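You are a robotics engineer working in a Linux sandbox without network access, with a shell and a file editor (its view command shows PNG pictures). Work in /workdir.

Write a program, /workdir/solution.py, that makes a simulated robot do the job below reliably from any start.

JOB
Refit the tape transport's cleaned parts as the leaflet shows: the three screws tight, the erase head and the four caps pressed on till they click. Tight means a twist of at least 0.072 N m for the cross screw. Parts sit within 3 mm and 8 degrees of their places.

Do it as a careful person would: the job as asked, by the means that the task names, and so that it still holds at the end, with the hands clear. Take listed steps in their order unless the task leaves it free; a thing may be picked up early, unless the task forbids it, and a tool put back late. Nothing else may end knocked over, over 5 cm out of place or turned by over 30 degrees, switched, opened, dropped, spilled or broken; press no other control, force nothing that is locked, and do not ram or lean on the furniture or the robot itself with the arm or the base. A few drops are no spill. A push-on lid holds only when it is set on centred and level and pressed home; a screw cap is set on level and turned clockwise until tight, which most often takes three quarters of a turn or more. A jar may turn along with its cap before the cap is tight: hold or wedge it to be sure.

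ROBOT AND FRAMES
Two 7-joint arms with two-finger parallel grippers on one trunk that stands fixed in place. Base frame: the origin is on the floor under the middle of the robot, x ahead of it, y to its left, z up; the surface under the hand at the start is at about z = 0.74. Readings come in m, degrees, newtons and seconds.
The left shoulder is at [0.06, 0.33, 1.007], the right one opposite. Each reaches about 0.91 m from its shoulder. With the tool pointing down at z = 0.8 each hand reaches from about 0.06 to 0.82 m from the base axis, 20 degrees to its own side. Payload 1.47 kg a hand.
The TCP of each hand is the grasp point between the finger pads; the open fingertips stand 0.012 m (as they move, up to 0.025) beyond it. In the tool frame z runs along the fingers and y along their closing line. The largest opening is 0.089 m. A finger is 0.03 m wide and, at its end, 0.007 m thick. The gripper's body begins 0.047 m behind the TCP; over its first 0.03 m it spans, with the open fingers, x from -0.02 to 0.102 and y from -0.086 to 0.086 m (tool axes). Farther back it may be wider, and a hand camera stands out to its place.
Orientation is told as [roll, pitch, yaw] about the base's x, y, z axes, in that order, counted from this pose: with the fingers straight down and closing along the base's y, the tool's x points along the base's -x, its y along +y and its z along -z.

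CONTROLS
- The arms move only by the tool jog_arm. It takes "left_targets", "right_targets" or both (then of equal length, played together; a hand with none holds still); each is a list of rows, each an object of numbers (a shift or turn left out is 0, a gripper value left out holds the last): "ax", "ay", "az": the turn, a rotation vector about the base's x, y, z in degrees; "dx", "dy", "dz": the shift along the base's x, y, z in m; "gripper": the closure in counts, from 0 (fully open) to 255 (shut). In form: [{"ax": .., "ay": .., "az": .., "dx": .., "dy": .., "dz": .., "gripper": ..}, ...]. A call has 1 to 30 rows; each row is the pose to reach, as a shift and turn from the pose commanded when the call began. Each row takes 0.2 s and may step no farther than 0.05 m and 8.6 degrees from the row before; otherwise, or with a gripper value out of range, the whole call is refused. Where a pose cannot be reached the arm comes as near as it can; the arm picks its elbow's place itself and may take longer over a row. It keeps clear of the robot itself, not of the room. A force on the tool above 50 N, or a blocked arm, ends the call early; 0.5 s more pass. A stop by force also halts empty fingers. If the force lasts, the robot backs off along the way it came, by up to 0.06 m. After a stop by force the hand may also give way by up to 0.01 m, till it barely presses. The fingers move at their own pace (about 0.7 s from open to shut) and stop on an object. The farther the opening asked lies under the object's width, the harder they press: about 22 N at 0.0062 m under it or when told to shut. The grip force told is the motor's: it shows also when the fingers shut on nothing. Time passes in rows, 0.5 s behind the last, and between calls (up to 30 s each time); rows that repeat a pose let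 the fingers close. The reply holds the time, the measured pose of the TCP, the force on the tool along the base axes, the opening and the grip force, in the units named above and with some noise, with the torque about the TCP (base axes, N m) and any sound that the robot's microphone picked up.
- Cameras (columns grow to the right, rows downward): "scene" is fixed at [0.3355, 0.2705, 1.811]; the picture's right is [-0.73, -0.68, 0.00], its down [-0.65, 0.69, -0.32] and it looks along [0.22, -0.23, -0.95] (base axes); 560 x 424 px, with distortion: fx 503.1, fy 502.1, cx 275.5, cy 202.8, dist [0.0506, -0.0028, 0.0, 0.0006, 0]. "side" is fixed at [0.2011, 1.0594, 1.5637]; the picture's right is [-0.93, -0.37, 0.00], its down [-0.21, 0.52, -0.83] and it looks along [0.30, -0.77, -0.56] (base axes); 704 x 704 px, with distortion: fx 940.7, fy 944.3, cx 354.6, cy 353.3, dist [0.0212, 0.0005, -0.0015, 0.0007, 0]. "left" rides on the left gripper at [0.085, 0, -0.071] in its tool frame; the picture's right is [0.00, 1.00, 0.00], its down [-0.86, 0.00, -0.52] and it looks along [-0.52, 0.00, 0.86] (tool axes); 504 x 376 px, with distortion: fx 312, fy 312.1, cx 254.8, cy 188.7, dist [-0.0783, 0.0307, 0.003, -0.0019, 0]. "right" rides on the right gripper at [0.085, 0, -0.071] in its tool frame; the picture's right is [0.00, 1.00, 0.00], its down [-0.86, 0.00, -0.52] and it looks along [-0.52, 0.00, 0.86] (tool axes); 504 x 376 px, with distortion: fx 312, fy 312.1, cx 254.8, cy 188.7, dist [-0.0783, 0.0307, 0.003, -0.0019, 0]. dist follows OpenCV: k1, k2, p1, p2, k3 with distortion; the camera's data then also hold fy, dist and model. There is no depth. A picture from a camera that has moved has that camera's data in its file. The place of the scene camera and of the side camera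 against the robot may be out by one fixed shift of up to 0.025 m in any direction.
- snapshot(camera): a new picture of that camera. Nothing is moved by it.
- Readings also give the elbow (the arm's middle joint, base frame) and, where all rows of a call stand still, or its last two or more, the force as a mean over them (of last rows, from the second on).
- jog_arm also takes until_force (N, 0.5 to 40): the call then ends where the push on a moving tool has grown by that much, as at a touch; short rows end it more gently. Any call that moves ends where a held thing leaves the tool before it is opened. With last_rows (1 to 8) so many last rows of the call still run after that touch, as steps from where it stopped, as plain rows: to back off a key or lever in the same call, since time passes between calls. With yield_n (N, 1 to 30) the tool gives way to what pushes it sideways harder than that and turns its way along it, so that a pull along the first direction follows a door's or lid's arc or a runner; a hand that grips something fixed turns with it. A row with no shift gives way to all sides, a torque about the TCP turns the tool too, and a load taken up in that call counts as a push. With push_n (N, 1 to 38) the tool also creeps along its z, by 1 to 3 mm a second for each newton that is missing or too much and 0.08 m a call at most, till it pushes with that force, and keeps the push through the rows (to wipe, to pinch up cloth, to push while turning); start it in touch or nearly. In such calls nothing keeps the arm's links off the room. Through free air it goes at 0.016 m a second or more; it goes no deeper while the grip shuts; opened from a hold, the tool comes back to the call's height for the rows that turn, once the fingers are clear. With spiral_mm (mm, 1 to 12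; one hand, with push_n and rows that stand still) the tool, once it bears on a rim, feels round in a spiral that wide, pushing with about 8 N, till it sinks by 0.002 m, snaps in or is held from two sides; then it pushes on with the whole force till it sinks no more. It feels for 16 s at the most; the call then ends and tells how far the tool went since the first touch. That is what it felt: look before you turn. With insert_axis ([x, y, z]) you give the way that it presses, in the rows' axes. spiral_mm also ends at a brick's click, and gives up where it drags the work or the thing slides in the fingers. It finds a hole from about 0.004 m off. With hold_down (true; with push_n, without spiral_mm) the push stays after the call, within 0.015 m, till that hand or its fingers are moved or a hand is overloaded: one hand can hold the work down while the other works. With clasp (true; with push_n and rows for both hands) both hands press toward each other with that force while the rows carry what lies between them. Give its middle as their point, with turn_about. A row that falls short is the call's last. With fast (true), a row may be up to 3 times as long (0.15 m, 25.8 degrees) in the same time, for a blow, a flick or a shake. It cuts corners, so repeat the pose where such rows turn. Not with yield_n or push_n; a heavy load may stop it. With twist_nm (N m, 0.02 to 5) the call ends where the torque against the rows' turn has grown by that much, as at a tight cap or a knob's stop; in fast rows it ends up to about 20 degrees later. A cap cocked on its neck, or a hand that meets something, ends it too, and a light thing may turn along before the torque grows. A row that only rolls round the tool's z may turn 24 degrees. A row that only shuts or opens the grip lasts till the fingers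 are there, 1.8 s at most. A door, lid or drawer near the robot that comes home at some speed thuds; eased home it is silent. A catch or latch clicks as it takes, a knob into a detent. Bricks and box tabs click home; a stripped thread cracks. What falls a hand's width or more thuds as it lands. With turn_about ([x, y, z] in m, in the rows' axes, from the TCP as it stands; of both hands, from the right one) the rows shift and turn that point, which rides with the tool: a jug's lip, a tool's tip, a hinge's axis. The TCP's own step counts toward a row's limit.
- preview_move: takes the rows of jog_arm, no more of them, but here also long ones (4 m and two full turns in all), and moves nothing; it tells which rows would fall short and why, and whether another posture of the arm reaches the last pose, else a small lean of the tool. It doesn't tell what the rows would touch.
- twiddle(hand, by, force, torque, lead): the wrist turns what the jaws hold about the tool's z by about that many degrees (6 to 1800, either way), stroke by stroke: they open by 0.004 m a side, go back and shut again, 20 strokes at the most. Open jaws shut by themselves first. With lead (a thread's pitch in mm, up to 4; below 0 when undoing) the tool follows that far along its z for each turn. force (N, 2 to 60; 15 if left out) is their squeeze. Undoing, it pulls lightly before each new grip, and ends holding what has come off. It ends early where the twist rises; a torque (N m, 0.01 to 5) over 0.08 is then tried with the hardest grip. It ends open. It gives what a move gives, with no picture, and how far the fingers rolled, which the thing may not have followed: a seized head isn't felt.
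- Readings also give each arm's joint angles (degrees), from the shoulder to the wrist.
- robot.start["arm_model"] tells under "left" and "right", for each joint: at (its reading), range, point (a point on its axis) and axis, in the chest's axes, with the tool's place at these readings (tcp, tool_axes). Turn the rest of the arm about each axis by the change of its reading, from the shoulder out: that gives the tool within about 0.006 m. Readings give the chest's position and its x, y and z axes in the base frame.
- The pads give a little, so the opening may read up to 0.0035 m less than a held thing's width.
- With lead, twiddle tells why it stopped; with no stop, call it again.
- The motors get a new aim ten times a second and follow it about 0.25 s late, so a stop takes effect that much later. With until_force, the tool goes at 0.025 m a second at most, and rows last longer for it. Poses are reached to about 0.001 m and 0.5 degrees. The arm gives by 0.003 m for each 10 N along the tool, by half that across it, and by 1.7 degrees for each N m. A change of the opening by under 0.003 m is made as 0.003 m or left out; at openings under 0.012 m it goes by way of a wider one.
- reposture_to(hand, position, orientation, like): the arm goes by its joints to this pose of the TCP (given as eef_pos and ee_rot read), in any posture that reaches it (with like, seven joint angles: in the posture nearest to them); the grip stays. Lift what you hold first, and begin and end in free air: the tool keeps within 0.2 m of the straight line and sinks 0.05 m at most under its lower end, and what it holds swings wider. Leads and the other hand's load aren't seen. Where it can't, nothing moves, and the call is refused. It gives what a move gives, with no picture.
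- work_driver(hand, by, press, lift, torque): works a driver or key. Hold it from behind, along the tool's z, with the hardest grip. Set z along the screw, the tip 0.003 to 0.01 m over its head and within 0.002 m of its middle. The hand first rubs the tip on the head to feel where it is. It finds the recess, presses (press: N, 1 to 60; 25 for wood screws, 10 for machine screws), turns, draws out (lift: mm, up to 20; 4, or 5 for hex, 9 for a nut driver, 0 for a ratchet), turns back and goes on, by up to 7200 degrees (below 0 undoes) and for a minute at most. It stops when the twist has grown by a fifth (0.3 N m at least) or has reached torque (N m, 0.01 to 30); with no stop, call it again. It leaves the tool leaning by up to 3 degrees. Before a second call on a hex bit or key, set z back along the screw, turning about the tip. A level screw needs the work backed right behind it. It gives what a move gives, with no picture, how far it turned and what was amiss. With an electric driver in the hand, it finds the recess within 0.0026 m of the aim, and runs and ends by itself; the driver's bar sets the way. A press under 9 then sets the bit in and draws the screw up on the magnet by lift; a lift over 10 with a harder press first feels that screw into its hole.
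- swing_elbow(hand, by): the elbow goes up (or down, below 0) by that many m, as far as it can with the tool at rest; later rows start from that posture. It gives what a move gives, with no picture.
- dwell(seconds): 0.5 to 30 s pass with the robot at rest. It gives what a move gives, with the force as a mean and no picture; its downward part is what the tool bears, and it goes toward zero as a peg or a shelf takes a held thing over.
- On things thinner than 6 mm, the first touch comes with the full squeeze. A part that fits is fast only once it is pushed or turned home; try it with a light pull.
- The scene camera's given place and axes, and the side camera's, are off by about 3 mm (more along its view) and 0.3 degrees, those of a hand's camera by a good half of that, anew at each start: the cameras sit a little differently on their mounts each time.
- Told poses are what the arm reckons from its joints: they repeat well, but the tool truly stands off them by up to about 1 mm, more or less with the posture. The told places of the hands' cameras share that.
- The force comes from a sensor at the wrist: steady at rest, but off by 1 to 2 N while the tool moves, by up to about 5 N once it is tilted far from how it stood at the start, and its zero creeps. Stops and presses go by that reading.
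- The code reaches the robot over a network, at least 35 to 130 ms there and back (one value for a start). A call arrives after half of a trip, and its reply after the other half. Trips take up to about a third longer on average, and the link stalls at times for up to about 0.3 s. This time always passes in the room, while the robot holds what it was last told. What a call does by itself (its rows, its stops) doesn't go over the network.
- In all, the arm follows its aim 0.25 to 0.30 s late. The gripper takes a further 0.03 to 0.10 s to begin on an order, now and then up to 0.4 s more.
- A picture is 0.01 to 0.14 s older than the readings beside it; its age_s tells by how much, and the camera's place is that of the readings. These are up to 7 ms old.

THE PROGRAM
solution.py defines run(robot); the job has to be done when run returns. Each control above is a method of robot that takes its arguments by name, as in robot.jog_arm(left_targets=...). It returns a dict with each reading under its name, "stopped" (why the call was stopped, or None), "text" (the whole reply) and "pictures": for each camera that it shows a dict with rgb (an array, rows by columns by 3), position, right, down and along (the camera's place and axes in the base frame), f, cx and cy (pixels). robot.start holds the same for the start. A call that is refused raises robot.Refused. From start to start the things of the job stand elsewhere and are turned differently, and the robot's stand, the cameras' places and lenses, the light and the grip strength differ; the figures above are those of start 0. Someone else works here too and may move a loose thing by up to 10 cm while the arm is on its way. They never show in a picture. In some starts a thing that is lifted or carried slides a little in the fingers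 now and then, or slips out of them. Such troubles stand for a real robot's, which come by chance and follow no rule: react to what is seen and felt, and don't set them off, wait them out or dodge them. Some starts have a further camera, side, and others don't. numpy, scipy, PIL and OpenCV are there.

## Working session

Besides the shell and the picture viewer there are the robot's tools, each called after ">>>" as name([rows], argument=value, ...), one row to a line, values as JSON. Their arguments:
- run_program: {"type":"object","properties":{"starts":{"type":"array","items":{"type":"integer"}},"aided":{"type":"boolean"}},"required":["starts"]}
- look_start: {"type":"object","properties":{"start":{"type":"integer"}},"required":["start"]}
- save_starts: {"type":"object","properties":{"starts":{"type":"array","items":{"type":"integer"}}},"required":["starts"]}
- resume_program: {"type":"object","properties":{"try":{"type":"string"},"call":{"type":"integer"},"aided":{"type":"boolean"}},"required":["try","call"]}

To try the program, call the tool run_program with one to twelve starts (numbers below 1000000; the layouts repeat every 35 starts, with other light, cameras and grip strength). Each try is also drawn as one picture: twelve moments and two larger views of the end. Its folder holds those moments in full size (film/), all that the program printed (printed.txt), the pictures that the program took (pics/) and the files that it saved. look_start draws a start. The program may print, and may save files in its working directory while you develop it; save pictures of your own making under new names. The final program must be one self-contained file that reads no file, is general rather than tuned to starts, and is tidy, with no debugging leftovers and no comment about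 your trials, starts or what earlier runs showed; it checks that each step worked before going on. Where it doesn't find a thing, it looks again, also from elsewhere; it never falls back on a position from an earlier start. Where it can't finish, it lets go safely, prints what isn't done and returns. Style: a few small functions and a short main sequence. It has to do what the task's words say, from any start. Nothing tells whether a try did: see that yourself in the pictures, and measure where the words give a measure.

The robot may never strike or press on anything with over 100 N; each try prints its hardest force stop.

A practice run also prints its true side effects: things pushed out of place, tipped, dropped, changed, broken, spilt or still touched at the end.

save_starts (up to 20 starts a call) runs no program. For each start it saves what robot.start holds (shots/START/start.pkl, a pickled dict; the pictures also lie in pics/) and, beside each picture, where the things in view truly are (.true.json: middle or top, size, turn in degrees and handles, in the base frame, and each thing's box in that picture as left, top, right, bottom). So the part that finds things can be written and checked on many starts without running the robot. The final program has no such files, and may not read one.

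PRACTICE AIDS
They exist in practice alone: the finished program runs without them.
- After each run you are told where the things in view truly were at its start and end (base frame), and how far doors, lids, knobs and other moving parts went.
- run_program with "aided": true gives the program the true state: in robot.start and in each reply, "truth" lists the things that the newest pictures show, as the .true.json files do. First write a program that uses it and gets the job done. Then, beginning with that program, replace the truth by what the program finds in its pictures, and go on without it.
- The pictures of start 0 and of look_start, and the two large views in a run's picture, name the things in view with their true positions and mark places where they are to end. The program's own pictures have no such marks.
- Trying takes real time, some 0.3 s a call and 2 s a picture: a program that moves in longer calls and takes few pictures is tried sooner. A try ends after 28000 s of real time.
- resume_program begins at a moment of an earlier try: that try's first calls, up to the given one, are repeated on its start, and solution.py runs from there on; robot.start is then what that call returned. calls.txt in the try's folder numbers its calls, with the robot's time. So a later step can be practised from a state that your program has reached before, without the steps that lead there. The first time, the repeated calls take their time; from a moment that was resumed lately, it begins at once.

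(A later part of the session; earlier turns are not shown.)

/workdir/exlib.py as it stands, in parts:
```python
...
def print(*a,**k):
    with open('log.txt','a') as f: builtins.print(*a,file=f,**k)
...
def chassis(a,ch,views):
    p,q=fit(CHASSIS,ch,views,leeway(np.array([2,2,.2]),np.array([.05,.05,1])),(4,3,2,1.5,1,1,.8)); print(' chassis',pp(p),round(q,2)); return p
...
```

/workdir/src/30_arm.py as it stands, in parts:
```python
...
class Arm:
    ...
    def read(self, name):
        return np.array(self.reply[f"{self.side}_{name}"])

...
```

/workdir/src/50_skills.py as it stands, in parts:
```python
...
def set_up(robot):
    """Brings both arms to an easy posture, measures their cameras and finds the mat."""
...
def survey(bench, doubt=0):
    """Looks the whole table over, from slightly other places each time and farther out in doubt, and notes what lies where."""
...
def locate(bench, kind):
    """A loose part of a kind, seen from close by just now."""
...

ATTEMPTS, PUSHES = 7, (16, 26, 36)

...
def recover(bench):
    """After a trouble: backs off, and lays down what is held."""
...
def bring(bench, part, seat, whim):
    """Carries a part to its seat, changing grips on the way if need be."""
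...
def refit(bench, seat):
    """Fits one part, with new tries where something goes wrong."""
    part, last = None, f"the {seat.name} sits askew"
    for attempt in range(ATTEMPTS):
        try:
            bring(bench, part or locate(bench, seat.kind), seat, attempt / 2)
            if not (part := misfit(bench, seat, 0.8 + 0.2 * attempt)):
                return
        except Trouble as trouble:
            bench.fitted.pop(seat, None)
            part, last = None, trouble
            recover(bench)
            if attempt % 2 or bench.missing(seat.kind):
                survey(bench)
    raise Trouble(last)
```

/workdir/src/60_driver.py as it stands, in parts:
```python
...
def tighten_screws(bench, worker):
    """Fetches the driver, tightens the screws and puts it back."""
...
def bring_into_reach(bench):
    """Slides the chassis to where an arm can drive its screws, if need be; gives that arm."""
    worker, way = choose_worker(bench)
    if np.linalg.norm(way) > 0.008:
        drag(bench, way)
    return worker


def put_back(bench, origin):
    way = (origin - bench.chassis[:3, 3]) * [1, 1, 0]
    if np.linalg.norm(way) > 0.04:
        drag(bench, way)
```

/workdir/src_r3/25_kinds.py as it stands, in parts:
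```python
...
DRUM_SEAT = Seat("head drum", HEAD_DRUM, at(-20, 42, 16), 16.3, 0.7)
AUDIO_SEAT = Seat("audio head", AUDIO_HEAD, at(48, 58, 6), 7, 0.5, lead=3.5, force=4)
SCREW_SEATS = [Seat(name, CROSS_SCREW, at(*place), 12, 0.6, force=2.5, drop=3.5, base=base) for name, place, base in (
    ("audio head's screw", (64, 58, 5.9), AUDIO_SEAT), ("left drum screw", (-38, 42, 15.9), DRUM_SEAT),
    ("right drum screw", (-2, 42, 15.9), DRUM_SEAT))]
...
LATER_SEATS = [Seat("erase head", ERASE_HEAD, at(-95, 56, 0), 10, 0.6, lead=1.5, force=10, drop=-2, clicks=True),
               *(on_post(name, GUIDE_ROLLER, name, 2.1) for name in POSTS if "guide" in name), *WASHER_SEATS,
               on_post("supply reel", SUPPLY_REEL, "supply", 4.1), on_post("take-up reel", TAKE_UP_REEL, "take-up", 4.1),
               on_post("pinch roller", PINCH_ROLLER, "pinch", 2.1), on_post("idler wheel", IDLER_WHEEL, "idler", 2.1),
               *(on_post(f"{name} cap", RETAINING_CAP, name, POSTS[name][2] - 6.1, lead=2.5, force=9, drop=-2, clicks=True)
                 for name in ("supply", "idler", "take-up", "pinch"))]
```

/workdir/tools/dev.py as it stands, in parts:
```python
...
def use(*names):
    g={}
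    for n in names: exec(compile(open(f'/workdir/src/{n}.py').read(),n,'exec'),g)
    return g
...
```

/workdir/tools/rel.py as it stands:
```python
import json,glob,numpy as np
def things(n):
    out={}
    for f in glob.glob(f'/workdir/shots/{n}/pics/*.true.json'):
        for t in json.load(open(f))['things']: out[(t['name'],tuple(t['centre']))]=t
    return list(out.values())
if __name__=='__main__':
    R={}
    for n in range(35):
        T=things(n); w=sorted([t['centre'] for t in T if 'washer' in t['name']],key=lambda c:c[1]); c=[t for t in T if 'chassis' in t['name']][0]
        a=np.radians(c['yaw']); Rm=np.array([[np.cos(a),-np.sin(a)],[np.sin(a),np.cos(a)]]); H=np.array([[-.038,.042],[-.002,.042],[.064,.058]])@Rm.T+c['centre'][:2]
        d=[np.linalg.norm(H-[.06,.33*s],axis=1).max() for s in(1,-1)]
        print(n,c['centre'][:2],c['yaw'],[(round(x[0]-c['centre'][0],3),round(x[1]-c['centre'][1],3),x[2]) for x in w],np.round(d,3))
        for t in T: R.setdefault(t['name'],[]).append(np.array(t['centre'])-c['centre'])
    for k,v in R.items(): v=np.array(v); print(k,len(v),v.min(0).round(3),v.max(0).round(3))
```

```bash
cd /workdir; cat > src/70_main.py <<'E'


# ---------------------------------------------------------------- the job

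def steps_of(bench):
    """The job in the leaflet's order, as (name, action)."""
    def fitting(*seats):
        return [(seat.name, functools.partial(refit, bench, seat)) for seat in seats]

    origin = bench.chassis[:3, 3]
    return [("bringing the chassis into reach", lambda: bring_into_reach(bench)),
            *fitting(DRUM_SEAT, AUDIO_SEAT, *SCREW_SEATS),
            ("tightening the screws", lambda: tighten_screws(bench, bring_into_reach(bench))),
            *fitting(*LATER_SEATS),
            ("putting the chassis back", lambda: put_back(bench, origin))]


def persist(bench, action):
    """Does a step; should it fail, empties the hands, looks around and begins it anew."""
    for _ in range(RESTARTS):
        with contextlib.suppress(Trouble):
            return action()
        with contextlib.suppress(Trouble):
            recover(bench)
            survey(bench)
    return action()


def run(robot):
    bench, steps = None, [("the whole job", None)]
    try:
        bench = set_up(robot)
        persist(bench, lambda: survey(bench))
        steps = steps_of(bench)
        while steps:
            persist(bench, steps[0][1])
            print(f"Done: {steps.pop(0)[0]}.")
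    except Trouble as trouble:
        print(f"Stopped, as {trouble}. Not done: {', '.join(name for name, _ in steps)}.")
    for action in (lambda: recover(bench), *(arm.park for arm in bench.arms)) if bench else ():
        with contextlib.suppress(Trouble):
            action()
E
python - <<'E'
def sub(f,a,b,n=1):
    p='/workdir/src/'+f+'.py'; s=open(p).read(); assert s.count(a)==n,(f,a,s.count(a)); open(p,'w').write(s.replace(a,b))
sub('50_skills','ATTEMPTS, PUSHES = 7, (16, 26, 36)','ATTEMPTS, RESTARTS, PUSHES = 5, 2, (16, 26, 36)')
sub('50_skills','''    for attempt in range(ATTEMPTS):
        try:
            bring(bench, part or locate(bench, seat.kind), seat, attempt / 2)
''','''    for attempt in range(ATTEMPTS):
        part = part or locate(bench, seat.kind)
        try:
            bring(bench, part, seat, attempt / 2)
''')
E
cat tools/variants.py; sed -n 1,200p tools/mock.py | cut -c1-200 | head -120
```

```text
"""python tools/variants.py dev/roundN.py driver:1,2,3 other:4 -> /tmp/variant.py"""
import sys,pickle
T={tuple(pickle.load(open(f'/workdir/shots/{n}/start.pkl','rb'))['left_eef_pos']):a.split(':')[0] for a in sys.argv[2:] for n in a.split(':')[1].split(',')}
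open('/tmp/variant.py','w').write(open(sys.argv[1]).read().replace('VARIANT_TABLE',repr(T)))
"""Offline stand-in for the robot: kinematics, a crude renderer and trivial contact rules (for finding program errors only)."""
import warnings; warnings.simplefilter("ignore")
import sys,os,time,pickle,traceback
sys.path.insert(0,'/workdir/tools')
from dev import *
from rel import things
M=env(); globals().update({k:v for k,v in M.items() if k[0]!='_' and k not in('np','cv2','side','run')})
MATC=np.array([.80,1,.72])*80
def rgb(t): gm=np.exp(np.log(88)+t[2]); return np.array([gm*np.exp(t[0]-.11),gm,gm*np.exp(t[1]-.28)])-8
COL={c:rgb(m) for c,(m,_) in TINTS.items()}; COL[0]=rgb((.19,.03,.2)); COL['mat']=rgb((0,0,0)); COL['wood']=rgb(WOOD); COL['hole']=np.array([15.,15,15])
class Refused(Exception): pass
class Obj:
    def __init__(s,kind,pose): s.kind,s.shape,s.pose,s.seat,s.turned,s.clicked=kind,kind.shape,pose,None,0,False
class Robot:
    Refused=Refused
    def __init__(s,n,seed=0):
        s.rng=np.random.default_rng(seed+n); T=things(n%35); s.t=0; s.calls=0; s.pics=0; s.notes=[]
        st=pickle.load(open(f'/workdir/shots/{n%35}/start.pkl','rb')); s.cam=st['pictures']['left']; s.start=dict(st)
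        w=sorted([t['centre'] for t in T if 'washer' in t['name']],key=lambda c:c[1]); c=[t for t in T if 'chassis' in t['name']][0]
        cand=[shift([w[0][0]+.011,w[0][1]-dy,MAT_TOP]) for dy in(.19,.25)]
        s.mat=cand[0] if len(w)>1 and abs(w[1][1]-w[0][1]-.06)<.01 else min(cand,key=lambda m:abs(m[1,3]-c['centre'][1]))
        s.chassis=shift([*c['centre'][:2],PLATE_TOP])@turn(Z,c['yaw']); s.bare=Bench(s.mat).bare; s.objs=[Obj(SCREWDRIVER,s.mat@RAILS)]
        for t in T:
            k=[k for k in LOOSE_KINDS if k.name in t['name']]
            if k: s.put(k[0],t['centre'],t['yaw'],turn(Y,90*round(t['tilt']/90)))
        for k in LOOSE_KINDS:
            while sum(o.kind is k for o in s.objs)<k.count:
                p=s.mat[:3,3]+np.r_[s.rng.uniform(-.25,.12),s.rng.uniform(-.44,.48),0]; r=s.relief().widened(22)
                if r.under(p)-s.bare.widened(-22).under(p)<.001: s.put(k,p,s.rng.uniform(0,360),k.rests[s.rng.integers(len(k.rests))])
        s.arm={a:Arm(s,a) for a in('left','right')}; s.pose={a:s.arm[a].pose for a in s.arm}; s.cmd=dict(s.pose); s.w={a:FULL for a in s.arm}; s.held={a:None for a in s.arm}
        s.mount={a:CAMERA@moved(np.eye(4),s.rng.normal(size=6)*[.001,.001,.001,.002,.002,.002]) for a in s.arm}; s.sound=''
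        px=np.indices((376,504)).reshape(2,-1)[::-1].T.astype(float); c=s.cam
        f=cv2.undistortPoints(px[:,None],np.array([[c['f'],0,c['cx']],[0,c['fy'],c['cy']],[0,0,1]]),c['dist'])[:,0]; s.rays=np.float32(np.c_[f,np.ones(len(f))].reshape(376,504,3))
        s.chassis0=s.chassis.copy()
    def put(s,k,c,yaw,rest): s.objs.append(Obj(k,laid(k.shape,rest,np.array([[c[0],c[1],yaw,0,0]]),s.bare)[0]))
    def note(s,x):
        if not s.notes or s.notes[-1]!=x: s.notes.append(x); print(f'   MOCK t={s.t:.0f}',x,flush=True)
    def relief(s,but=()): return s.bare.plus([(CHASSIS,s.chassis)]+[(o.shape,o.pose) for o in s.objs if o not in but])
    def reply(s,stopped=None):
        r=dict(stopped=stopped,t=round(s.t,1),text=s.sound); s.sound=''; s.calls+=1
        for a,p in s.pose.items():
            r[a+'_eef_pos']=p[:3,3].round(4); r[a+'_ee_rot']=Rotation.from_matrix((p@DOWN)[:3,:3]).as_euler('xyz',degrees=True).round(1); r[a+'_width']=round(s.w[a],4)
            r[a+'_joint angles']=s.arm[a].joints(p)[0].round(1); r[a+'_contact_force']=np.zeros(3); r[a+'_wrist_torque']=np.zeros(3); r[a+'_finger_force']=0
        return r
    def dwell(s,seconds): s.t+=seconds; return s.reply()
    def swing_elbow(s,hand,by): s.t+=2; return s.reply()
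    def snapshot(s,camera):
        s.pics+=1; s.t+=.1; P=s.pose[camera]@s.mount[camera]; v=View(dict(s.cam,rgb=np.zeros((376,504,3),np.uint8)),P); R=s.rays@np.float32(P[:3,:3].T)
        depth=(TABLE_TOP-P[2,3])/np.minimum(R[...,2],-1e-3); img=np.empty((376,504,3),np.float32); img[:]=COL['wood']
        items=[(MAT,s.mat),(HOLDERS,s.mat),(CHASSIS,s.chassis)]+[(o.shape,o.pose) for o in s.objs]+[(f(round(s.w[a],4)),s.pose[a]) for a in s.arm for f in(fingers,palm)]
        for shape,pose in items:
            back=inverse(pose); eye=apply(back,v.eye); ends=[*shape.starts[1:],len(shape.offsets)]
            for sol,a,b in zip(shape.solids,shape.starts,ends):
                C=apply(pose,np.vstack([sol[0][0],sol[1][0]])); d=(C-v.eye)@P[:3,2]
                if d.max()<.01: continue
                u=v.project(C); x0,y0,x1,y1=(0,0,504,376) if d.min()<.02 or shape.radius>.1 and np.ptp(C,axis=0).max()>.1 else np.clip([*(u.min(0)-3),*(u.max(0)+4)],0,[504,376,504,376]).astype(int)
                if x1<=x0 or y1<=y0: continue
                N=np.float32(shape.normals[a:b]@back[:3,:3]); room=np.float32(shape.offsets[a:b]-shape.normals[a:b]@eye); den=R[y0:y1,x0:x1]@N.T; t=room/(den+1e-12)
                tin=np.where(den<0,t,-9); f=tin.argmax(-1); tin=tin.max(-1); hit=(tin<np.where(den>0,t,9).min(-1))&(tin>.01)&(tin<depth[y0:y1,x0:x1])
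                thin=np.linalg.norm(sol[0][0][-1]-sol[1][0][0])<.0002 and not sol[0][1]
                col=np.array([COL['hole'] if thin else COL['mat'] if shape is MAT else COL[BLACK]*.6 if len(shape.solids)==6 and shape.radius>.02 and not c and shape is not DRUM else COL[c] for _,c in
                depth[y0:y1,x0:x1][hit]=tin[hit]; img[y0:y1,x0:x1][hit]=col[f[hit]]
        img=cv2.GaussianBlur(img,(0,0),.7)+s.rng.normal(size=img.shape)*1.5
        return dict(s.reply(),pictures={camera:dict(s.cam,rgb=np.uint8(np.clip(img,0,255)))})
    def reposture_to(s,hand,position,orientation,like):
        p=shift(position); p[:3,:3]=Rotation.from_euler('xyz',orientation,degrees=True).as_matrix(); s.pose[hand]=s.cmd[hand]=p@DOWN; s.t+=3; return s.reply()
    def seat_of(s,o):
        best=None
        for seat in [DRUM_SEAT,AUDIO_SEAT,*SCREW_SEATS,*LATER_SEATS]:
            h=s.chassis@seat.pose; p=o.pose
            if seat.kind is not o.kind or any(x.seat is seat for x in s.objs if x is not o): continue
            if p[2,2]<0 and len(o.kind.turns)>o.kind.fold: p=p@o.kind.turns[1]
            d=np.linalg.norm((p-h)[:2,3])
            if d<.008 and p[2,2]>.99: best=seat,h,d,(p-h)[2,3]
        return best
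    def blocked(s,a,ground,last):
        "what the hand or its load is in touch with"
        p,o=s.pose[a],s.held[a] and s.held[a][0]
        if o is not None and o!='chassis':
            m=s.seat_of(o)
            if m:
                seat,h,d,z=m
                if d>.001 and z<seat.entry*MM-.0005: return 'rim'
                if z<0:
                    if seat.clicks and not o.clicked: o.clicked=True; s.sound='heard: a click'
                    return 'seat'
            elif o.kind is SCREWDRIVER and s.screw_at(o):
                sc=s.screw_at(o); head=apply(sc.pose,.0193*Z)
                if o.pose[2,3]<head[2]-(.0025 if np.linalg.norm((o.pose[:3,3]-head)[:2])<.002 else 0): return 'screw'
            elif ground.clearance(apply(o.pose,o.shape.feet))<-.0003: return 'load'
        if ground.clearance(apply(p,fingers(round(s.w[a],4)).edge_points))<-.0008: return 'fingers'
        if ground.clearance(apply(p,body_points(round(s.w[a],4))))<0: return 'body'
        b='left' if a=='right' else 'right'
        if np.linalg.norm((p-s.pose[b])[:3,3])<.6:
            Q=apply(inverse(s.pose[b])@p,np.vstack([body_points(round(s.w[a],4)),fingers(round(s.w[a],4)).feet]))
            d=min(sh.distance(Q).min() for sh in(WRIST,palm(round(s.w[b],4)),fingers(round(s.w[b],4))))
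            if d<.003: return 'other hand %.0f'%(d*1e3)
    def screw_at(s,o): return next((x for x in s.objs if x.kind is CROSS_SCREW and x.seat and np.linalg.norm((x.pose-o.pose)[:2,3])<.0045),None)
    def set(s,a,p):
        s.pose[a]=p
        if s.held[a]:
            o,rel=s.held[a]
            if o=='chassis':
                new=shift(((p@rel)-s.chassis)[:3,3]*[1,1,0])
                for x in s.objs:
                    if x.seat: x.pose=new@x.pose
                s.chassis=new@s.chassis
            else: o.pose=p@rel
    def fingers_to(s,a,w):
        p=s.pose[a]; other=s.held['left' if a=='right' else 'right']
        if s.held[a] and w>s.w[a]+.002:
            o=s.held[a][0]; s.held[a]=None
            if o!='chassis' and not(other and other[0] is o):
                m=s.seat_of(o)
                if m and m[2]<.0012 and m[3]<m[0].entry*MM:
                    o.seat=m[0]; up=o.pose if o.pose[2,2]>0 else o.pose@o.kind.turns[1]; o.pose=raised(shift(m[1][:3,3])@turn(Z,swing(X,up[:3,0],Z)),0); s.note('seated '+m[0].name)
                else:
                    drop=s.relief([o]).clearance(apply(o.pose,o.shape.feet)); o.pose=raised(o.pose,-drop*1e3); s.note(f'laid {o.kind.name} drop {drop*1e3:.1f}')
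        elif not s.held[a] and w<s.w[a]:
            for o in s.objs+['chassis']:
```

```bash
cd /workdir && ls && wc -l src/* && cat mk.sh && ls dev tools && cat dev/round3.py && nproc && free -m
```

```text
dev
ex1.py
ex10.py
ex11.py
ex12.py
ex2.py
ex3.py
ex4.py
ex5.py
ex6.py
ex7.py
ex8.py
ex9.py
exarm.py
exdrv.py
exlib.py
exscrew.py
exturn.py
exwork.py
fit
m1.py
mk.sh
mock
pics
runs
shots
solution.py
src
src_r2
src_r3
start0
tools
v
   82 src/00_head.py
  114 src/10_shapes.py
   76 src/15_models.py
  113 src/20_view.py
   59 src/22_colour.py
  119 src/25_kinds.py
  273 src/27_bench.py
  230 src/30_arm.py
  129 src/40_plan.py
  345 src/50_skills.py
  258 src/60_driver.py
   42 src/70_main.py
 1840 total
# sh mk.sh dev [extra files] | sh mk.sh final
if [ "$1" = final ]; then cat src/*.py | grep -v '# dev$' > solution.py
else shift; cat src/*.py "$@" dev/trace.py > ${OUT:-solution.py}; fi
dev:
round1.py
round2.py
round3.py
trace.py

tools:
base.py
bundle.py
dev.py
fits.py
fixo.py
harness.py
insp.py
ld.py
lg.sh
lq.sh
maps.py
mock.py
mont.py
mos.py
omos.py
ov.py
plans.py
reinsp.py
rel.py
replan.py
restock.py
rt.py
sh.py
snaps.py
spot.py
tab.py
variants.py


# ================================================================ development variants
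BUDGET, ATTEMPTS = 50 * 60, 3
VARIANTS = VARIANT_TABLE


class TimeUp(Exception):
    pass


def _budget(self, control, _inner=Arm.call, **k):
    if time.time() - DEV["t0"] > BUDGET:
        raise TimeUp()
    return _inner(self, control, **k)


Arm.call = _budget


def washer_test(bench, tests):
    part = locate(bench, THRUST_WASHER)
    spots = [p for p in Room(bench, part).resting_places(RETAINING_CAP, np.array([0.55, 0.15, 0.75]), [UPRIGHT]) if p[2, 3] > 0.745]
    carry(bench, part, spots[:1], 0)
    for force, opening, tilt in tests:
        part = inspect(bench, THRUST_WASHER, bench.loose[-1].middle) or locate(bench, THRUST_WASHER)
        tools = np.array([shift(part.pose[:3, 3]) @ at(0, 0, 3.9) @ facing(yaw, tilt) @ at(12 * np.sign(tilt), 0, 3.9 - fingertip(0.022) / MM) for yaw in range(0, 360, 15)])
        side, best = cheapest(Room(bench, part).strain(raised(tools, 1), 0.022, 0.031) + 3 * abs(tools[:, 0, 1]), "washer")
        arm, tool = bench.arms[side], tools[best]
        arm.travel(raised(tool, 20), 0.029)
        arm.touch(raised(tool, -5), 3, 0.002)
        log("WASHER TEST", force, opening, tilt, "touch", dd(tool, arm.pose))
        arm.jog([arm.aim] * 5, push_n=force)
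        log("pressed", dd(tool, arm.pose))
        arm.jog([arm.aim] * 4, opening, push_n=force)
        log("shut", dd(tool, arm.pose), arm.width)
        arm.aim = arm.pose
        arm.jog(between(arm.aim, raised(tool, 25), 0.006) + [raised(tool, 25)] * 2)
        log("lifted", dd(tool, arm.pose), arm.width, arm.read("finger_force"))
        arm.aim = arm.pose
        arm.look()
        if arm.width > 0.018:
            arm.jog([arm.aim] * 2, 0)
            log("squeezed", arm.width)
        if arm.width > 0.018:
            arm.touch(raised(tool, -2), 3, 0.002)
        arm.grip(0.03)
        lift(arm, 30)


def run(robot):
    variant = VARIANTS.get(tuple(robot.start["left_eef_pos"]), "d")
    log("variant", variant)
    bench = set_up(robot)
    log("mounts", [dd(CAMERA, arm.mount) for arm in bench.arms], "mat", pp(bench.mat))
    survey(bench)
    origin, named = bench.chassis[:3, 3], {seat.name: seat for seat in LATER_SEATS}
    fitting = lambda *seats: [functools.partial(refit, bench, named.get(seat, seat)) for seat in seats]
    tightening = [lambda: tighten_screws(bench, bring_into_reach(bench))]
    steps = [lambda: bring_into_reach(bench)]
    if "d" in variant:
        steps += fitting(DRUM_SEAT, AUDIO_SEAT, *SCREW_SEATS) + tightening + fitting(*LATER_SEATS)
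    if "e" in variant:
        steps += fitting(DRUM_SEAT, SCREW_SEATS[1]) + tightening + [lambda: put_back(bench, origin)] + fitting(*LATER_SEATS)
    if "w" in variant:
        steps += [lambda: washer_test(bench, [(8, 0.0212, 0), (8, 0, 0), (20, 0.0212, 0), (20, 0, 0), (8, 0.0205, 0), (30, 0, 0), (12, 0, 30)])]
    if "a" in variant:
        steps += fitting("erase head", "supply washer", "supply reel", "supply cap", "idler wheel", "idler cap", "pinch roller", "pinch cap",
                         "take-up washer", "take-up reel", "take-up cap", DRUM_SEAT, AUDIO_SEAT, *SCREW_SEATS)
    if "b" in variant:
        steps += fitting("pinch roller", "idler wheel", "idler cap", "pinch cap", "supply washer", "supply reel", "supply cap",
                         "take-up washer", "take-up reel", "take-up cap", "erase head")
    if "v" in variant:
        steps += [lambda: washer_test(bench, [(20, 0.0212, 0), (8, 0.0212, 0), (14, 0.0205, 0)])]
    steps += [lambda: put_back(bench, origin)]
    try:
        for step in steps:
            try:
                step()
            except (Trouble, robot.Refused, KeyError) as trouble:
                log("STEP FAILED", repr(trouble))
                print("failed:", trouble)
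        for arm in bench.arms:
            arm.park()
    except TimeUp:
        print("time up")
2
               total        used        free      shared  buff/cache   available
Mem:            3984         335        3373          13         505        3649
Swap:              0           0           0
```

```bash
cd /workdir && cat src/00_head.py src/27_bench.py src/70_main.py
```

```text
"""Refits the cleaned parts of a tape transport in the order of its leaflet."""
import collections
import contextlib
import copy
import functools
import itertools

import cv2
import numpy as np
from scipy.spatial.transform import Rotation

MM = 0.001
X, Y, Z = np.eye(3)


class Trouble(Exception):
    """A step did not work out; the message says what was seen or felt."""


class OutOfReach(Trouble):
    """There is no pose from which a hand could do a step."""


# ---------------------------------------------------------------- poses

def turn(axis, degrees):
    """The pose that only turns about an axis."""
    out = np.eye(4)
    out[:3, :3] = Rotation.from_rotvec(np.asarray(axis, float) * degrees, degrees=True).as_matrix()
    return out


def shift(vector):
    """The pose that only shifts."""
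    out = np.eye(4)
    out[:3, 3] = vector
    return out


def at(x, y, z):
    """A shift given in mm."""
    return shift(np.array([x, y, z]) * MM)


def raised(pose, millimetres):
    return at(0, 0, millimetres) @ pose


def apply(pose, points):
    """Points carried by one pose or by each of many."""
    moved_points = np.atleast_2d(points) @ np.swapaxes(pose[..., :3, :3], -1, -2) + pose[..., None, :3, 3]
    return moved_points[..., 0, :] if np.ndim(points) == 1 else moved_points


def inverse(pose):
    return np.linalg.inv(pose)


def unit(vectors):
    return vectors / np.sqrt(dot(vectors, vectors) + 1e-24)[..., None]


def difference(start, goal):
    """Shift and rotation vector (radians), both in base axes, that lead from one pose to another."""
    spin = Rotation.from_matrix(goal[:3, :3] @ start[:3, :3].T).as_rotvec()
    return np.r_[goal[:3, 3] - start[:3, 3], spin]


def moved(pose, step):
    """The pose after a step as difference() gives it."""
    out = shift(pose[:3, 3] + step[:3])
    out[:3, :3] = Rotation.from_rotvec(step[3:]).as_matrix() @ pose[:3, :3]
    return out


def dot(a, b):
    return np.einsum("...i,...i", a, b)


def angle(a, b):
    """Degrees between two directions."""
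    return np.degrees(np.arccos(np.clip(dot(unit(a), unit(b)), -1, 1)))


# ---------------------------------------------------------------- the bench

TABLE_TOP, MAT_TOP, PLATE_TOP = 0.74, 0.7479, 0.7795


class Relief:
    """The heights of all that stands on the table, on a 1 mm grid."""
    CORNER, SIZE = np.array([0.15, -0.95]), (1000, 1800)

    def __init__(self, heights):
        self.heights = heights

    def cells(self, points):
        return np.clip(np.rint((points[..., :2] - self.CORNER) / MM).astype(np.int32), 0, np.array(self.SIZE, np.int32) - 1)

    def under(self, points):
        cells = self.cells(points)
        return self.heights[cells[..., 0], cells[..., 1]]

    def clearance(self, points):
        """How far the lowest of the points stays above it."""
        return (points[..., 2] - self.under(points)).min(-1)

    def widened(self, radius):
        disc = cv2.getStructuringElement(cv2.MORPH_ELLIPSE if abs(radius) < 10 else cv2.MORPH_RECT, (2 * abs(radius) + 1,) * 2)
        return Relief((cv2.dilate if radius > 0 else cv2.erode)(self.heights, disc))

    def plus(self, items):
        """The relief with more (shape, pose) standing on it."""
        heights = self.heights.copy()
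        faces = [corners for shape, pose in items for solid in placed(pose, shape.solids) for corners, _ in solid]
        for corners in faces:
            normal = unit(np.cross(corners[1] - corners[0], corners[2] - corners[1]))
            if normal[2] > 0.1:
                cells = self.cells(corners)
                low, high = cells.min(0), cells.max(0) + 1
                inside = cv2.fillConvexPoly(np.zeros(high - low, np.uint8), (cells - low)[:, ::-1].copy(), 1)
                x, y = np.ogrid[low[0]:high[0], low[1]:high[1]]
                face = (normal @ corners[0] - normal[:2] @ self.CORNER - (normal[0] * x + normal[1] * y) * MM) / normal[2]
                patch = heights[low[0]:high[0], low[1]:high[1]]
                np.maximum(patch, inside * np.minimum(face, corners[:, 2].max()), out=patch)
        return Relief(heights)


def ground_grid(step, height):
    """Points all over the table, at one height."""
    return np.stack(np.broadcast_arrays(*np.ogrid[0.22:0.96:step, -0.76:0.68:step], height), -1)


def cool_patch(views, grid, cells, warmth):
    """The middle of the patch of a grid, so many cells wide and deep, that is most plainly less red than a given warmth."""
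    votes = np.zeros(grid.shape[:2], np.float32)
    for view in views:
        cool = sample(tints(view), view.project(grid))[..., 0] < warmth
        votes += view.shows(grid.reshape(-1, 3)).reshape(votes.shape) * np.where(cool, 1, -1)
    cover = cv2.blur(np.clip(votes, -1, 1), cells, borderType=cv2.BORDER_CONSTANT)
    return grid.reshape(-1, 3)[cover.argmax()] if cover.max() > 0.05 else None


def find_mat(views):
    middle = cool_patch(views, ground_grid(0.004, MAT_TOP), (215, 70), 0.1)
    if middle is None:
        raise Trouble("the mat is not in sight")
    return fit_mat(shift(middle), views)


def find_leaflet(mat, views):
    """How many mm left of the mat's middle that of the leaflet stands."""
    x, y = np.ogrid[165:185:4, -100:600:2]
    middle = cool_patch(views, apply(mat, np.stack(np.broadcast_arrays(x, y, 1.75 * (x - 165)), -1) * MM), (210, 5), 0.29)
    return 240 if middle is None else apply(inverse(mat), middle)[1] / MM


def fit_mat(guess, views):
    return fit(MAT, guess, views, leeway((8, 8, 0.05), (0.01, 0.01, 1)), (8, 5, 3, 2, 1.5, 1))[0]


class Bench:
    """What is known of the table: the mat and its holders, the chassis, the loose parts and the fitted ones."""

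    def __init__(self, mat, arms=()):
        self.arms, self.chassis, self.loose, self.fitted = arms, None, [], {}
        self.hints, self.clicked, self.handovers, self.chance = {}, False, 0, np.random.default_rng(0)
        self.lay_out(mat, [])

    def lay_out(self, mat, views):
        """Notes the things that stay where they are."""
        self.mat, self.surroundings = mat, surroundings(find_leaflet(mat, views))
        table = Relief(np.full(Relief.SIZE, TABLE_TOP, np.float32))
        self.bare = table.plus([(MAT, mat), (HOLDERS, mat), (self.surroundings, mat)])

    def assembly(self):
        """The chassis and the parts fitted to it, as (shape, pose)."""
        if self.chassis is None:
            return []
        return [(CHASSIS, self.chassis)] + [(part.shape, self.chassis @ part.pose) for part in self.fitted.values()]

    def home(self, seat):
        """Where a part belongs."""
        if seat.base:
            return self.chassis @ self.fitted[seat.base].pose @ inverse(seat.base.pose) @ seat.pose
        return self.chassis @ seat.pose

    def missing(self, kind):
        return kind.count - sum(part.kind is kind for part in [*self.loose, *self.fitted.values()])

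    def others(self, but=None):
        return [(thing.shape, thing.pose) for thing in self.loose if thing is not but]

    def relief(self, but=None):
        return self.bare.plus(self.assembly() + self.others(but))

    def evidence(self, view):
        """The colour odds of a view, blanked where it shows the hand, known things or no table."""
        size = view.image.shape[:2]
        pixels = np.indices(size).reshape(2, -1)[::-1].T
        floor = view.on_plane(pixels, TABLE_TOP)
        back = inverse(self.mat)
        eye, spots = apply(back, view.eye), apply(back, floor)
        blank = (spots[:, 0] < -0.405) | (spots[:, 1] > 0.6) | self.surroundings.hides(eye, spots)
        on_plate, covers = np.zeros_like(blank), [(HOLDERS.solids, self.mat)]
        if self.chassis is not None:
            for height in np.linspace(MAT_TOP, PLATE_TOP, 4):
                point = view.eye + (floor - view.eye) * (height - view.eye[2]) / (TABLE_TOP - view.eye[2])
                beyond = (abs(apply(inverse(self.chassis), point)[:, :2]) - [0.12, 0.085]).max(1)
                blank |= beyond < 0.002
            on_plate = beyond < -0.002
            covers += [(CHASSIS.solids[2:], self.chassis)] + [(shape.solids, pose) for shape, pose in self.assembly()[1:]]
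        off_mat = np.uint8(~MAT.hides(eye, spots - 0.001 * Z))
        odds = colour_odds(view, off_mat.reshape(size), on_plate.reshape(size)) * (on_plate | ~blank).reshape(size)
        for solids, pose in covers + [(shape.solids, pose) for shape, pose in view.screens]:
            blank_out(odds, view, solids, pose)
        return odds


def blank_out(odds, view, solids, pose):
    cover = np.zeros(odds.shape[1:], np.uint8)
    for solid in solids:
        corners = apply(pose, np.vstack([solid[0][0], solid[1][0]]))
        if ((corners - view.eye) @ view.pose[:3, 2]).min() > 0.04:
            cv2.fillConvexPoly(cover, cv2.convexHull(np.int32(np.rint(view.project(corners)))), 1)
    odds[:, cv2.dilate(cover, np.ones((5, 5), np.uint8)) > 0] = 0


# ---------------------------------------------------------------- finding things

def colour_merit(shape, poses, seen, most=2000):
    """For each pose, the log odds of the shape's colours summed over its skin in mm2, and the area in sight."""
    every = 1 + len(shape.skin_points) // most
    points, sizes = apply(poses, shape.skin_points[::every]), every * shape.skin_sizes[::every]
    normals = shape.skin_normals[::every] @ poses[:, :3, :3].transpose(0, 2, 1)
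    colours = shape.skin_colours[::every] - 1 + len(TINTS) * (normals[..., 2] < 0.5)
    merit, area = 0, 1e-6
    for view, odds in seen:
        column, row = np.moveaxis(np.rint(view.project(points)).astype(int), -1, 0)
        inside = (column >= 0) & (column < odds.shape[2]) & (row >= 0) & (row < odds.shape[1])
        values = odds[colours, row * inside, column * inside] * (inside * ODDS_STEP)
        facing = 1.5 * sizes * np.maximum(dot(normals, unit(view.eye - points)), 0) ** 2 * (values != 0)
        merit, area = merit + (facing * values).sum(1), area + facing.sum(1)
    return merit, area


def spill(shape, pose, seen):
    """How far the colours of a thin shape also show on both sides of it."""
    aside = 0.009 * unit(np.cross(pose[:3, 2], Z))
    return np.maximum(colour_merit(shape, np.array([shift(aside), shift(-aside)]) @ pose, seen)[0], 0).mean()


def laid(shape, rest, places, ground):
    """Poses of a shape that rests on the ground at places given as x, y, yaw and two tilts."""
    poses = np.tile(np.eye(4), (len(places), 1, 1))
    poses[:, :3, :3] = Rotation.from_euler("zxy", places[:, 2:], degrees=True).as_matrix() @ rest[:3, :3]
    poses[:, :2, 3] = places[:, :2] - (poses[:, :3, :3] @ shape.middle)[:, :2]
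    poses[:, 2, 3] = -ground.clearance(apply(poses, shape.feet))
    return poses


def settle(shape, rest, spot, yaw, seen, ground, uneven):
    """The place near a spot where a shape lies low and best suits the colours seen."""
    chance = np.random.default_rng(0)
    spread = np.array([0.004 + shape.radius / 4] * 2 + [30] + [20 * uneven] * 2)
    places = np.array([[*spot[:2], yaw, 0, 0]] * 12)
    for _ in range(8 + 4 * uneven):
        places = np.vstack([places, np.repeat(places, 6, 0) + chance.normal(size=(72, 5)) * spread])
        poses = laid(shape, rest, places, ground)
        merit, area = colour_merit(shape, poses, seen, 280)
        unrest = np.hypot(*places[:, 3:].T) / 400 + apply(poses, shape.middle)[:, 2] / 0.02
        order = np.argsort(area.mean() * unrest - merit)[:12]
        places, spread = places[order], spread * (0.76 if uneven else 0.68)
    return places[:1] if merit[order[0]] > 0.3 * area[order[0]] else None


def recognise(kind, spot, seen, ground, thorough=False):
    """The likeliest way in which a part lies near a spot, or None if it is not there."""
    shape, big, best = kind.shape, bool(kind.shape.radius > 0.05), None
    seen = [pair for pair in seen if pair[0].shows(spot[None], -10 - 100 * big)[0]]
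    seen = sorted(seen, key=lambda pair: np.linalg.norm(pair[0].eye - spot))[:3 + 3 * big]
    if not seen:
        return None
    nearby = spot + np.random.default_rng(0).uniform(-1, 1, (300, 3)) * shape.radius
    uneven = bool(not big and np.ptp(ground.under(nearby)) > 0.002)
    for rest, yaw in ((rest, yaw) for rest in kind.rests + kind.leans * uneven for yaw in kind.yaws(rest, 90)):
        place = settle(shape, rest, spot, yaw, seen, ground, uneven)
        for tilted in range(0 if place is None else 1 + uneven):
            pose = laid(shape, rest, place * [1, 1, 1, tilted, tilted], ground)[0]
            slack = leeway((2, 2, 1.5), 8) if tilted else leeway((3, 3, 0.2), (0.1, 0.1, 10))
            guesses, middle = around(pose, 5 if big else 2) if big or thorough else [pose], shift(apply(pose, shape.middle))
            if thorough and kind is RETAINING_CAP and rest is ON_SIDE:
                guesses += [middle @ turn(Z, swivel) @ inverse(middle) @ pose for swivel in range(-80, 81, 20)]
            pose, agreement = best_fit(shape, guesses, [view for view, _ in seen], slack, (6, 4, 4) * big + (3, 2, 1.5, 1, 1))
            if tilted and np.ptp(ground.under(apply(pose, 1.2 * shape.feet - 0.2 * shape.middle))) < 0.002:
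                continue
            merit, area = (value[0] for value in colour_merit(shape, pose[None], seen))
            merit -= spill(shape, pose, seen) if kind is CROSS_SCREW else 0
            total = (merit + 6 * shape.gap / MM * (agreement - 0.25).sum()) / len(seen) * (0.93 if tilted else 1)
            least = best.merit if best else 0.17 * shape.skin_sizes.sum()
            if agreement.mean() > (0.3 if tilted and kind is CROSS_SCREW else 0.24) and merit > 0.5 * area and total > least:
                best = Thing(kind, kind.levelled(pose), total)
                best.note = agreement.mean(), merit / area, not tilted  # dev
    return best


def hot_spots(kind, seen, ground, count):
    """Where the main colour of a part shows most."""
    shape, grid = kind.shape, ground_grid(0.002, 0.0)
    grid[..., 2] = np.minimum(ground.under(grid), PLATE_TOP) + (0.032 if kind is TRANSPORT else min(shape.radius / 2, 0.01))
    colour = np.bincount(shape.skin_colours - 1, shape.skin_sizes * np.maximum(shape.skin_normals @ kind.rests[0][2, :3], 0)).argmax()
    total, looks = np.zeros((2, *grid.shape[:2]), np.float32)
    for view, odds in seen:
        columns, rows = np.float32(view.project(grid)).transpose(2, 0, 1)
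        values = cv2.remap(np.float32(odds[colour::len(TINTS)].max(0) * ODDS_STEP), columns, rows, cv2.INTER_NEAREST)
        total, looks = total + np.maximum(values, -1), looks + (values != 0)
    heat = cv2.GaussianBlur(total / np.maximum(looks, 1.5), (0, 0), min(shape.radius / 0.008, 8 + 20 * (kind is TRANSPORT)))
    for _ in range(count):
        spot = grid.reshape(-1, 3)[heat.argmax()]
        if heat.max() < 0.1:
            return
        heat[np.linalg.norm(grid[..., :2] - spot[:2], axis=2) < 1.1 * shape.radius] = 0
        yield spot


def find_all(wanted, seen, ground):
    """Finds parts of the wanted kinds, the plainest first, and blanks them out of what was seen."""
    def support(thing):
        return colour_merit(thing.shape, thing.pose[None], seen)[0][0]

    candidates = [recognise(kind, spot, seen, ground) for kind in dict.fromkeys(wanted)
                  for spot in hot_spots(kind, seen, ground, 2 * wanted.count(kind) + 1)]
    found = []
    for thing, first in [(thing, support(thing)) for thing in sorted(filter(None, candidates), key=lambda thing: -thing.merit)]:
        if sum(other.kind is thing.kind for other in found) < wanted.count(thing.kind) and support(thing) > 0.6 * first > 0:
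            found.append(thing)
            for view, odds in seen:
                blank_out(odds, view, thing.shape.solids, thing.pose)
    return found


def take_stock(bench, views, doubt=0):
    """Finds the chassis and all loose parts anew, and hints where else to look for those missing or in doubt."""
    bench.lay_out(fit_mat(bench.mat, views), views)
    empty = copy.copy(bench)
    empty.chassis = None
    found = find_all([TRANSPORT], [(view, empty.evidence(view)) for view in views], bench.bare)
    if not found:
        raise Trouble("the chassis is not in sight")
    bench.chassis, bench.loose = found[0].pose, []
    seen, ground = [(view, bench.evidence(view)) for view in views], bench.relief().widened(-1)
    for kinds in (LOOSE_KINDS[:-1], [CROSS_SCREW]):
        for _ in range(3):
            bench.loose += find_all([kind for kind in kinds for _ in range(bench.missing(kind))], seen, ground)
        bench.hints |= {kind: list(hot_spots(kind, seen, ground, 2 * (doubt + bench.missing(kind)))) for kind in kinds}


# ---------------------------------------------------------------- the job

def steps_of(bench):
    """The job in the leaflet's order, as (name, action)."""
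    def fitting(*seats):
        return [(seat.name, functools.partial(refit, bench, seat)) for seat in seats]

    origin = bench.chassis[:3, 3]
    return [("bringing the chassis into reach", lambda: bring_into_reach(bench)),
            *fitting(DRUM_SEAT, AUDIO_SEAT, *SCREW_SEATS),
            ("tightening the screws", lambda: tighten_screws(bench, bring_into_reach(bench))),
            *fitting(*LATER_SEATS),
            ("putting the chassis back", lambda: put_back(bench, origin))]


def persist(bench, action):
    """Does a step; should it fail, empties the hands, looks around and begins it anew."""
    for _ in range(RESTARTS):
        with contextlib.suppress(Trouble):
            return action()
        with contextlib.suppress(Trouble):
            recover(bench)
            survey(bench)
    return action()


def run(robot):
    bench, steps = None, [("the whole job", None)]
    try:
        bench = set_up(robot)
        persist(bench, lambda: survey(bench))
        steps = steps_of(bench)
        while steps:
            persist(bench, steps[0][1])
            print(f"Done: {steps.pop(0)[0]}.")
    except Trouble as trouble:
        print(f"Stopped, as {trouble}. Not done: {', '.join(name for name, _ in steps)}.")
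    for action in (lambda: recover(bench), *(arm.park for arm in bench.arms)) if bench else ():
        with contextlib.suppress(Trouble):
            action()
```

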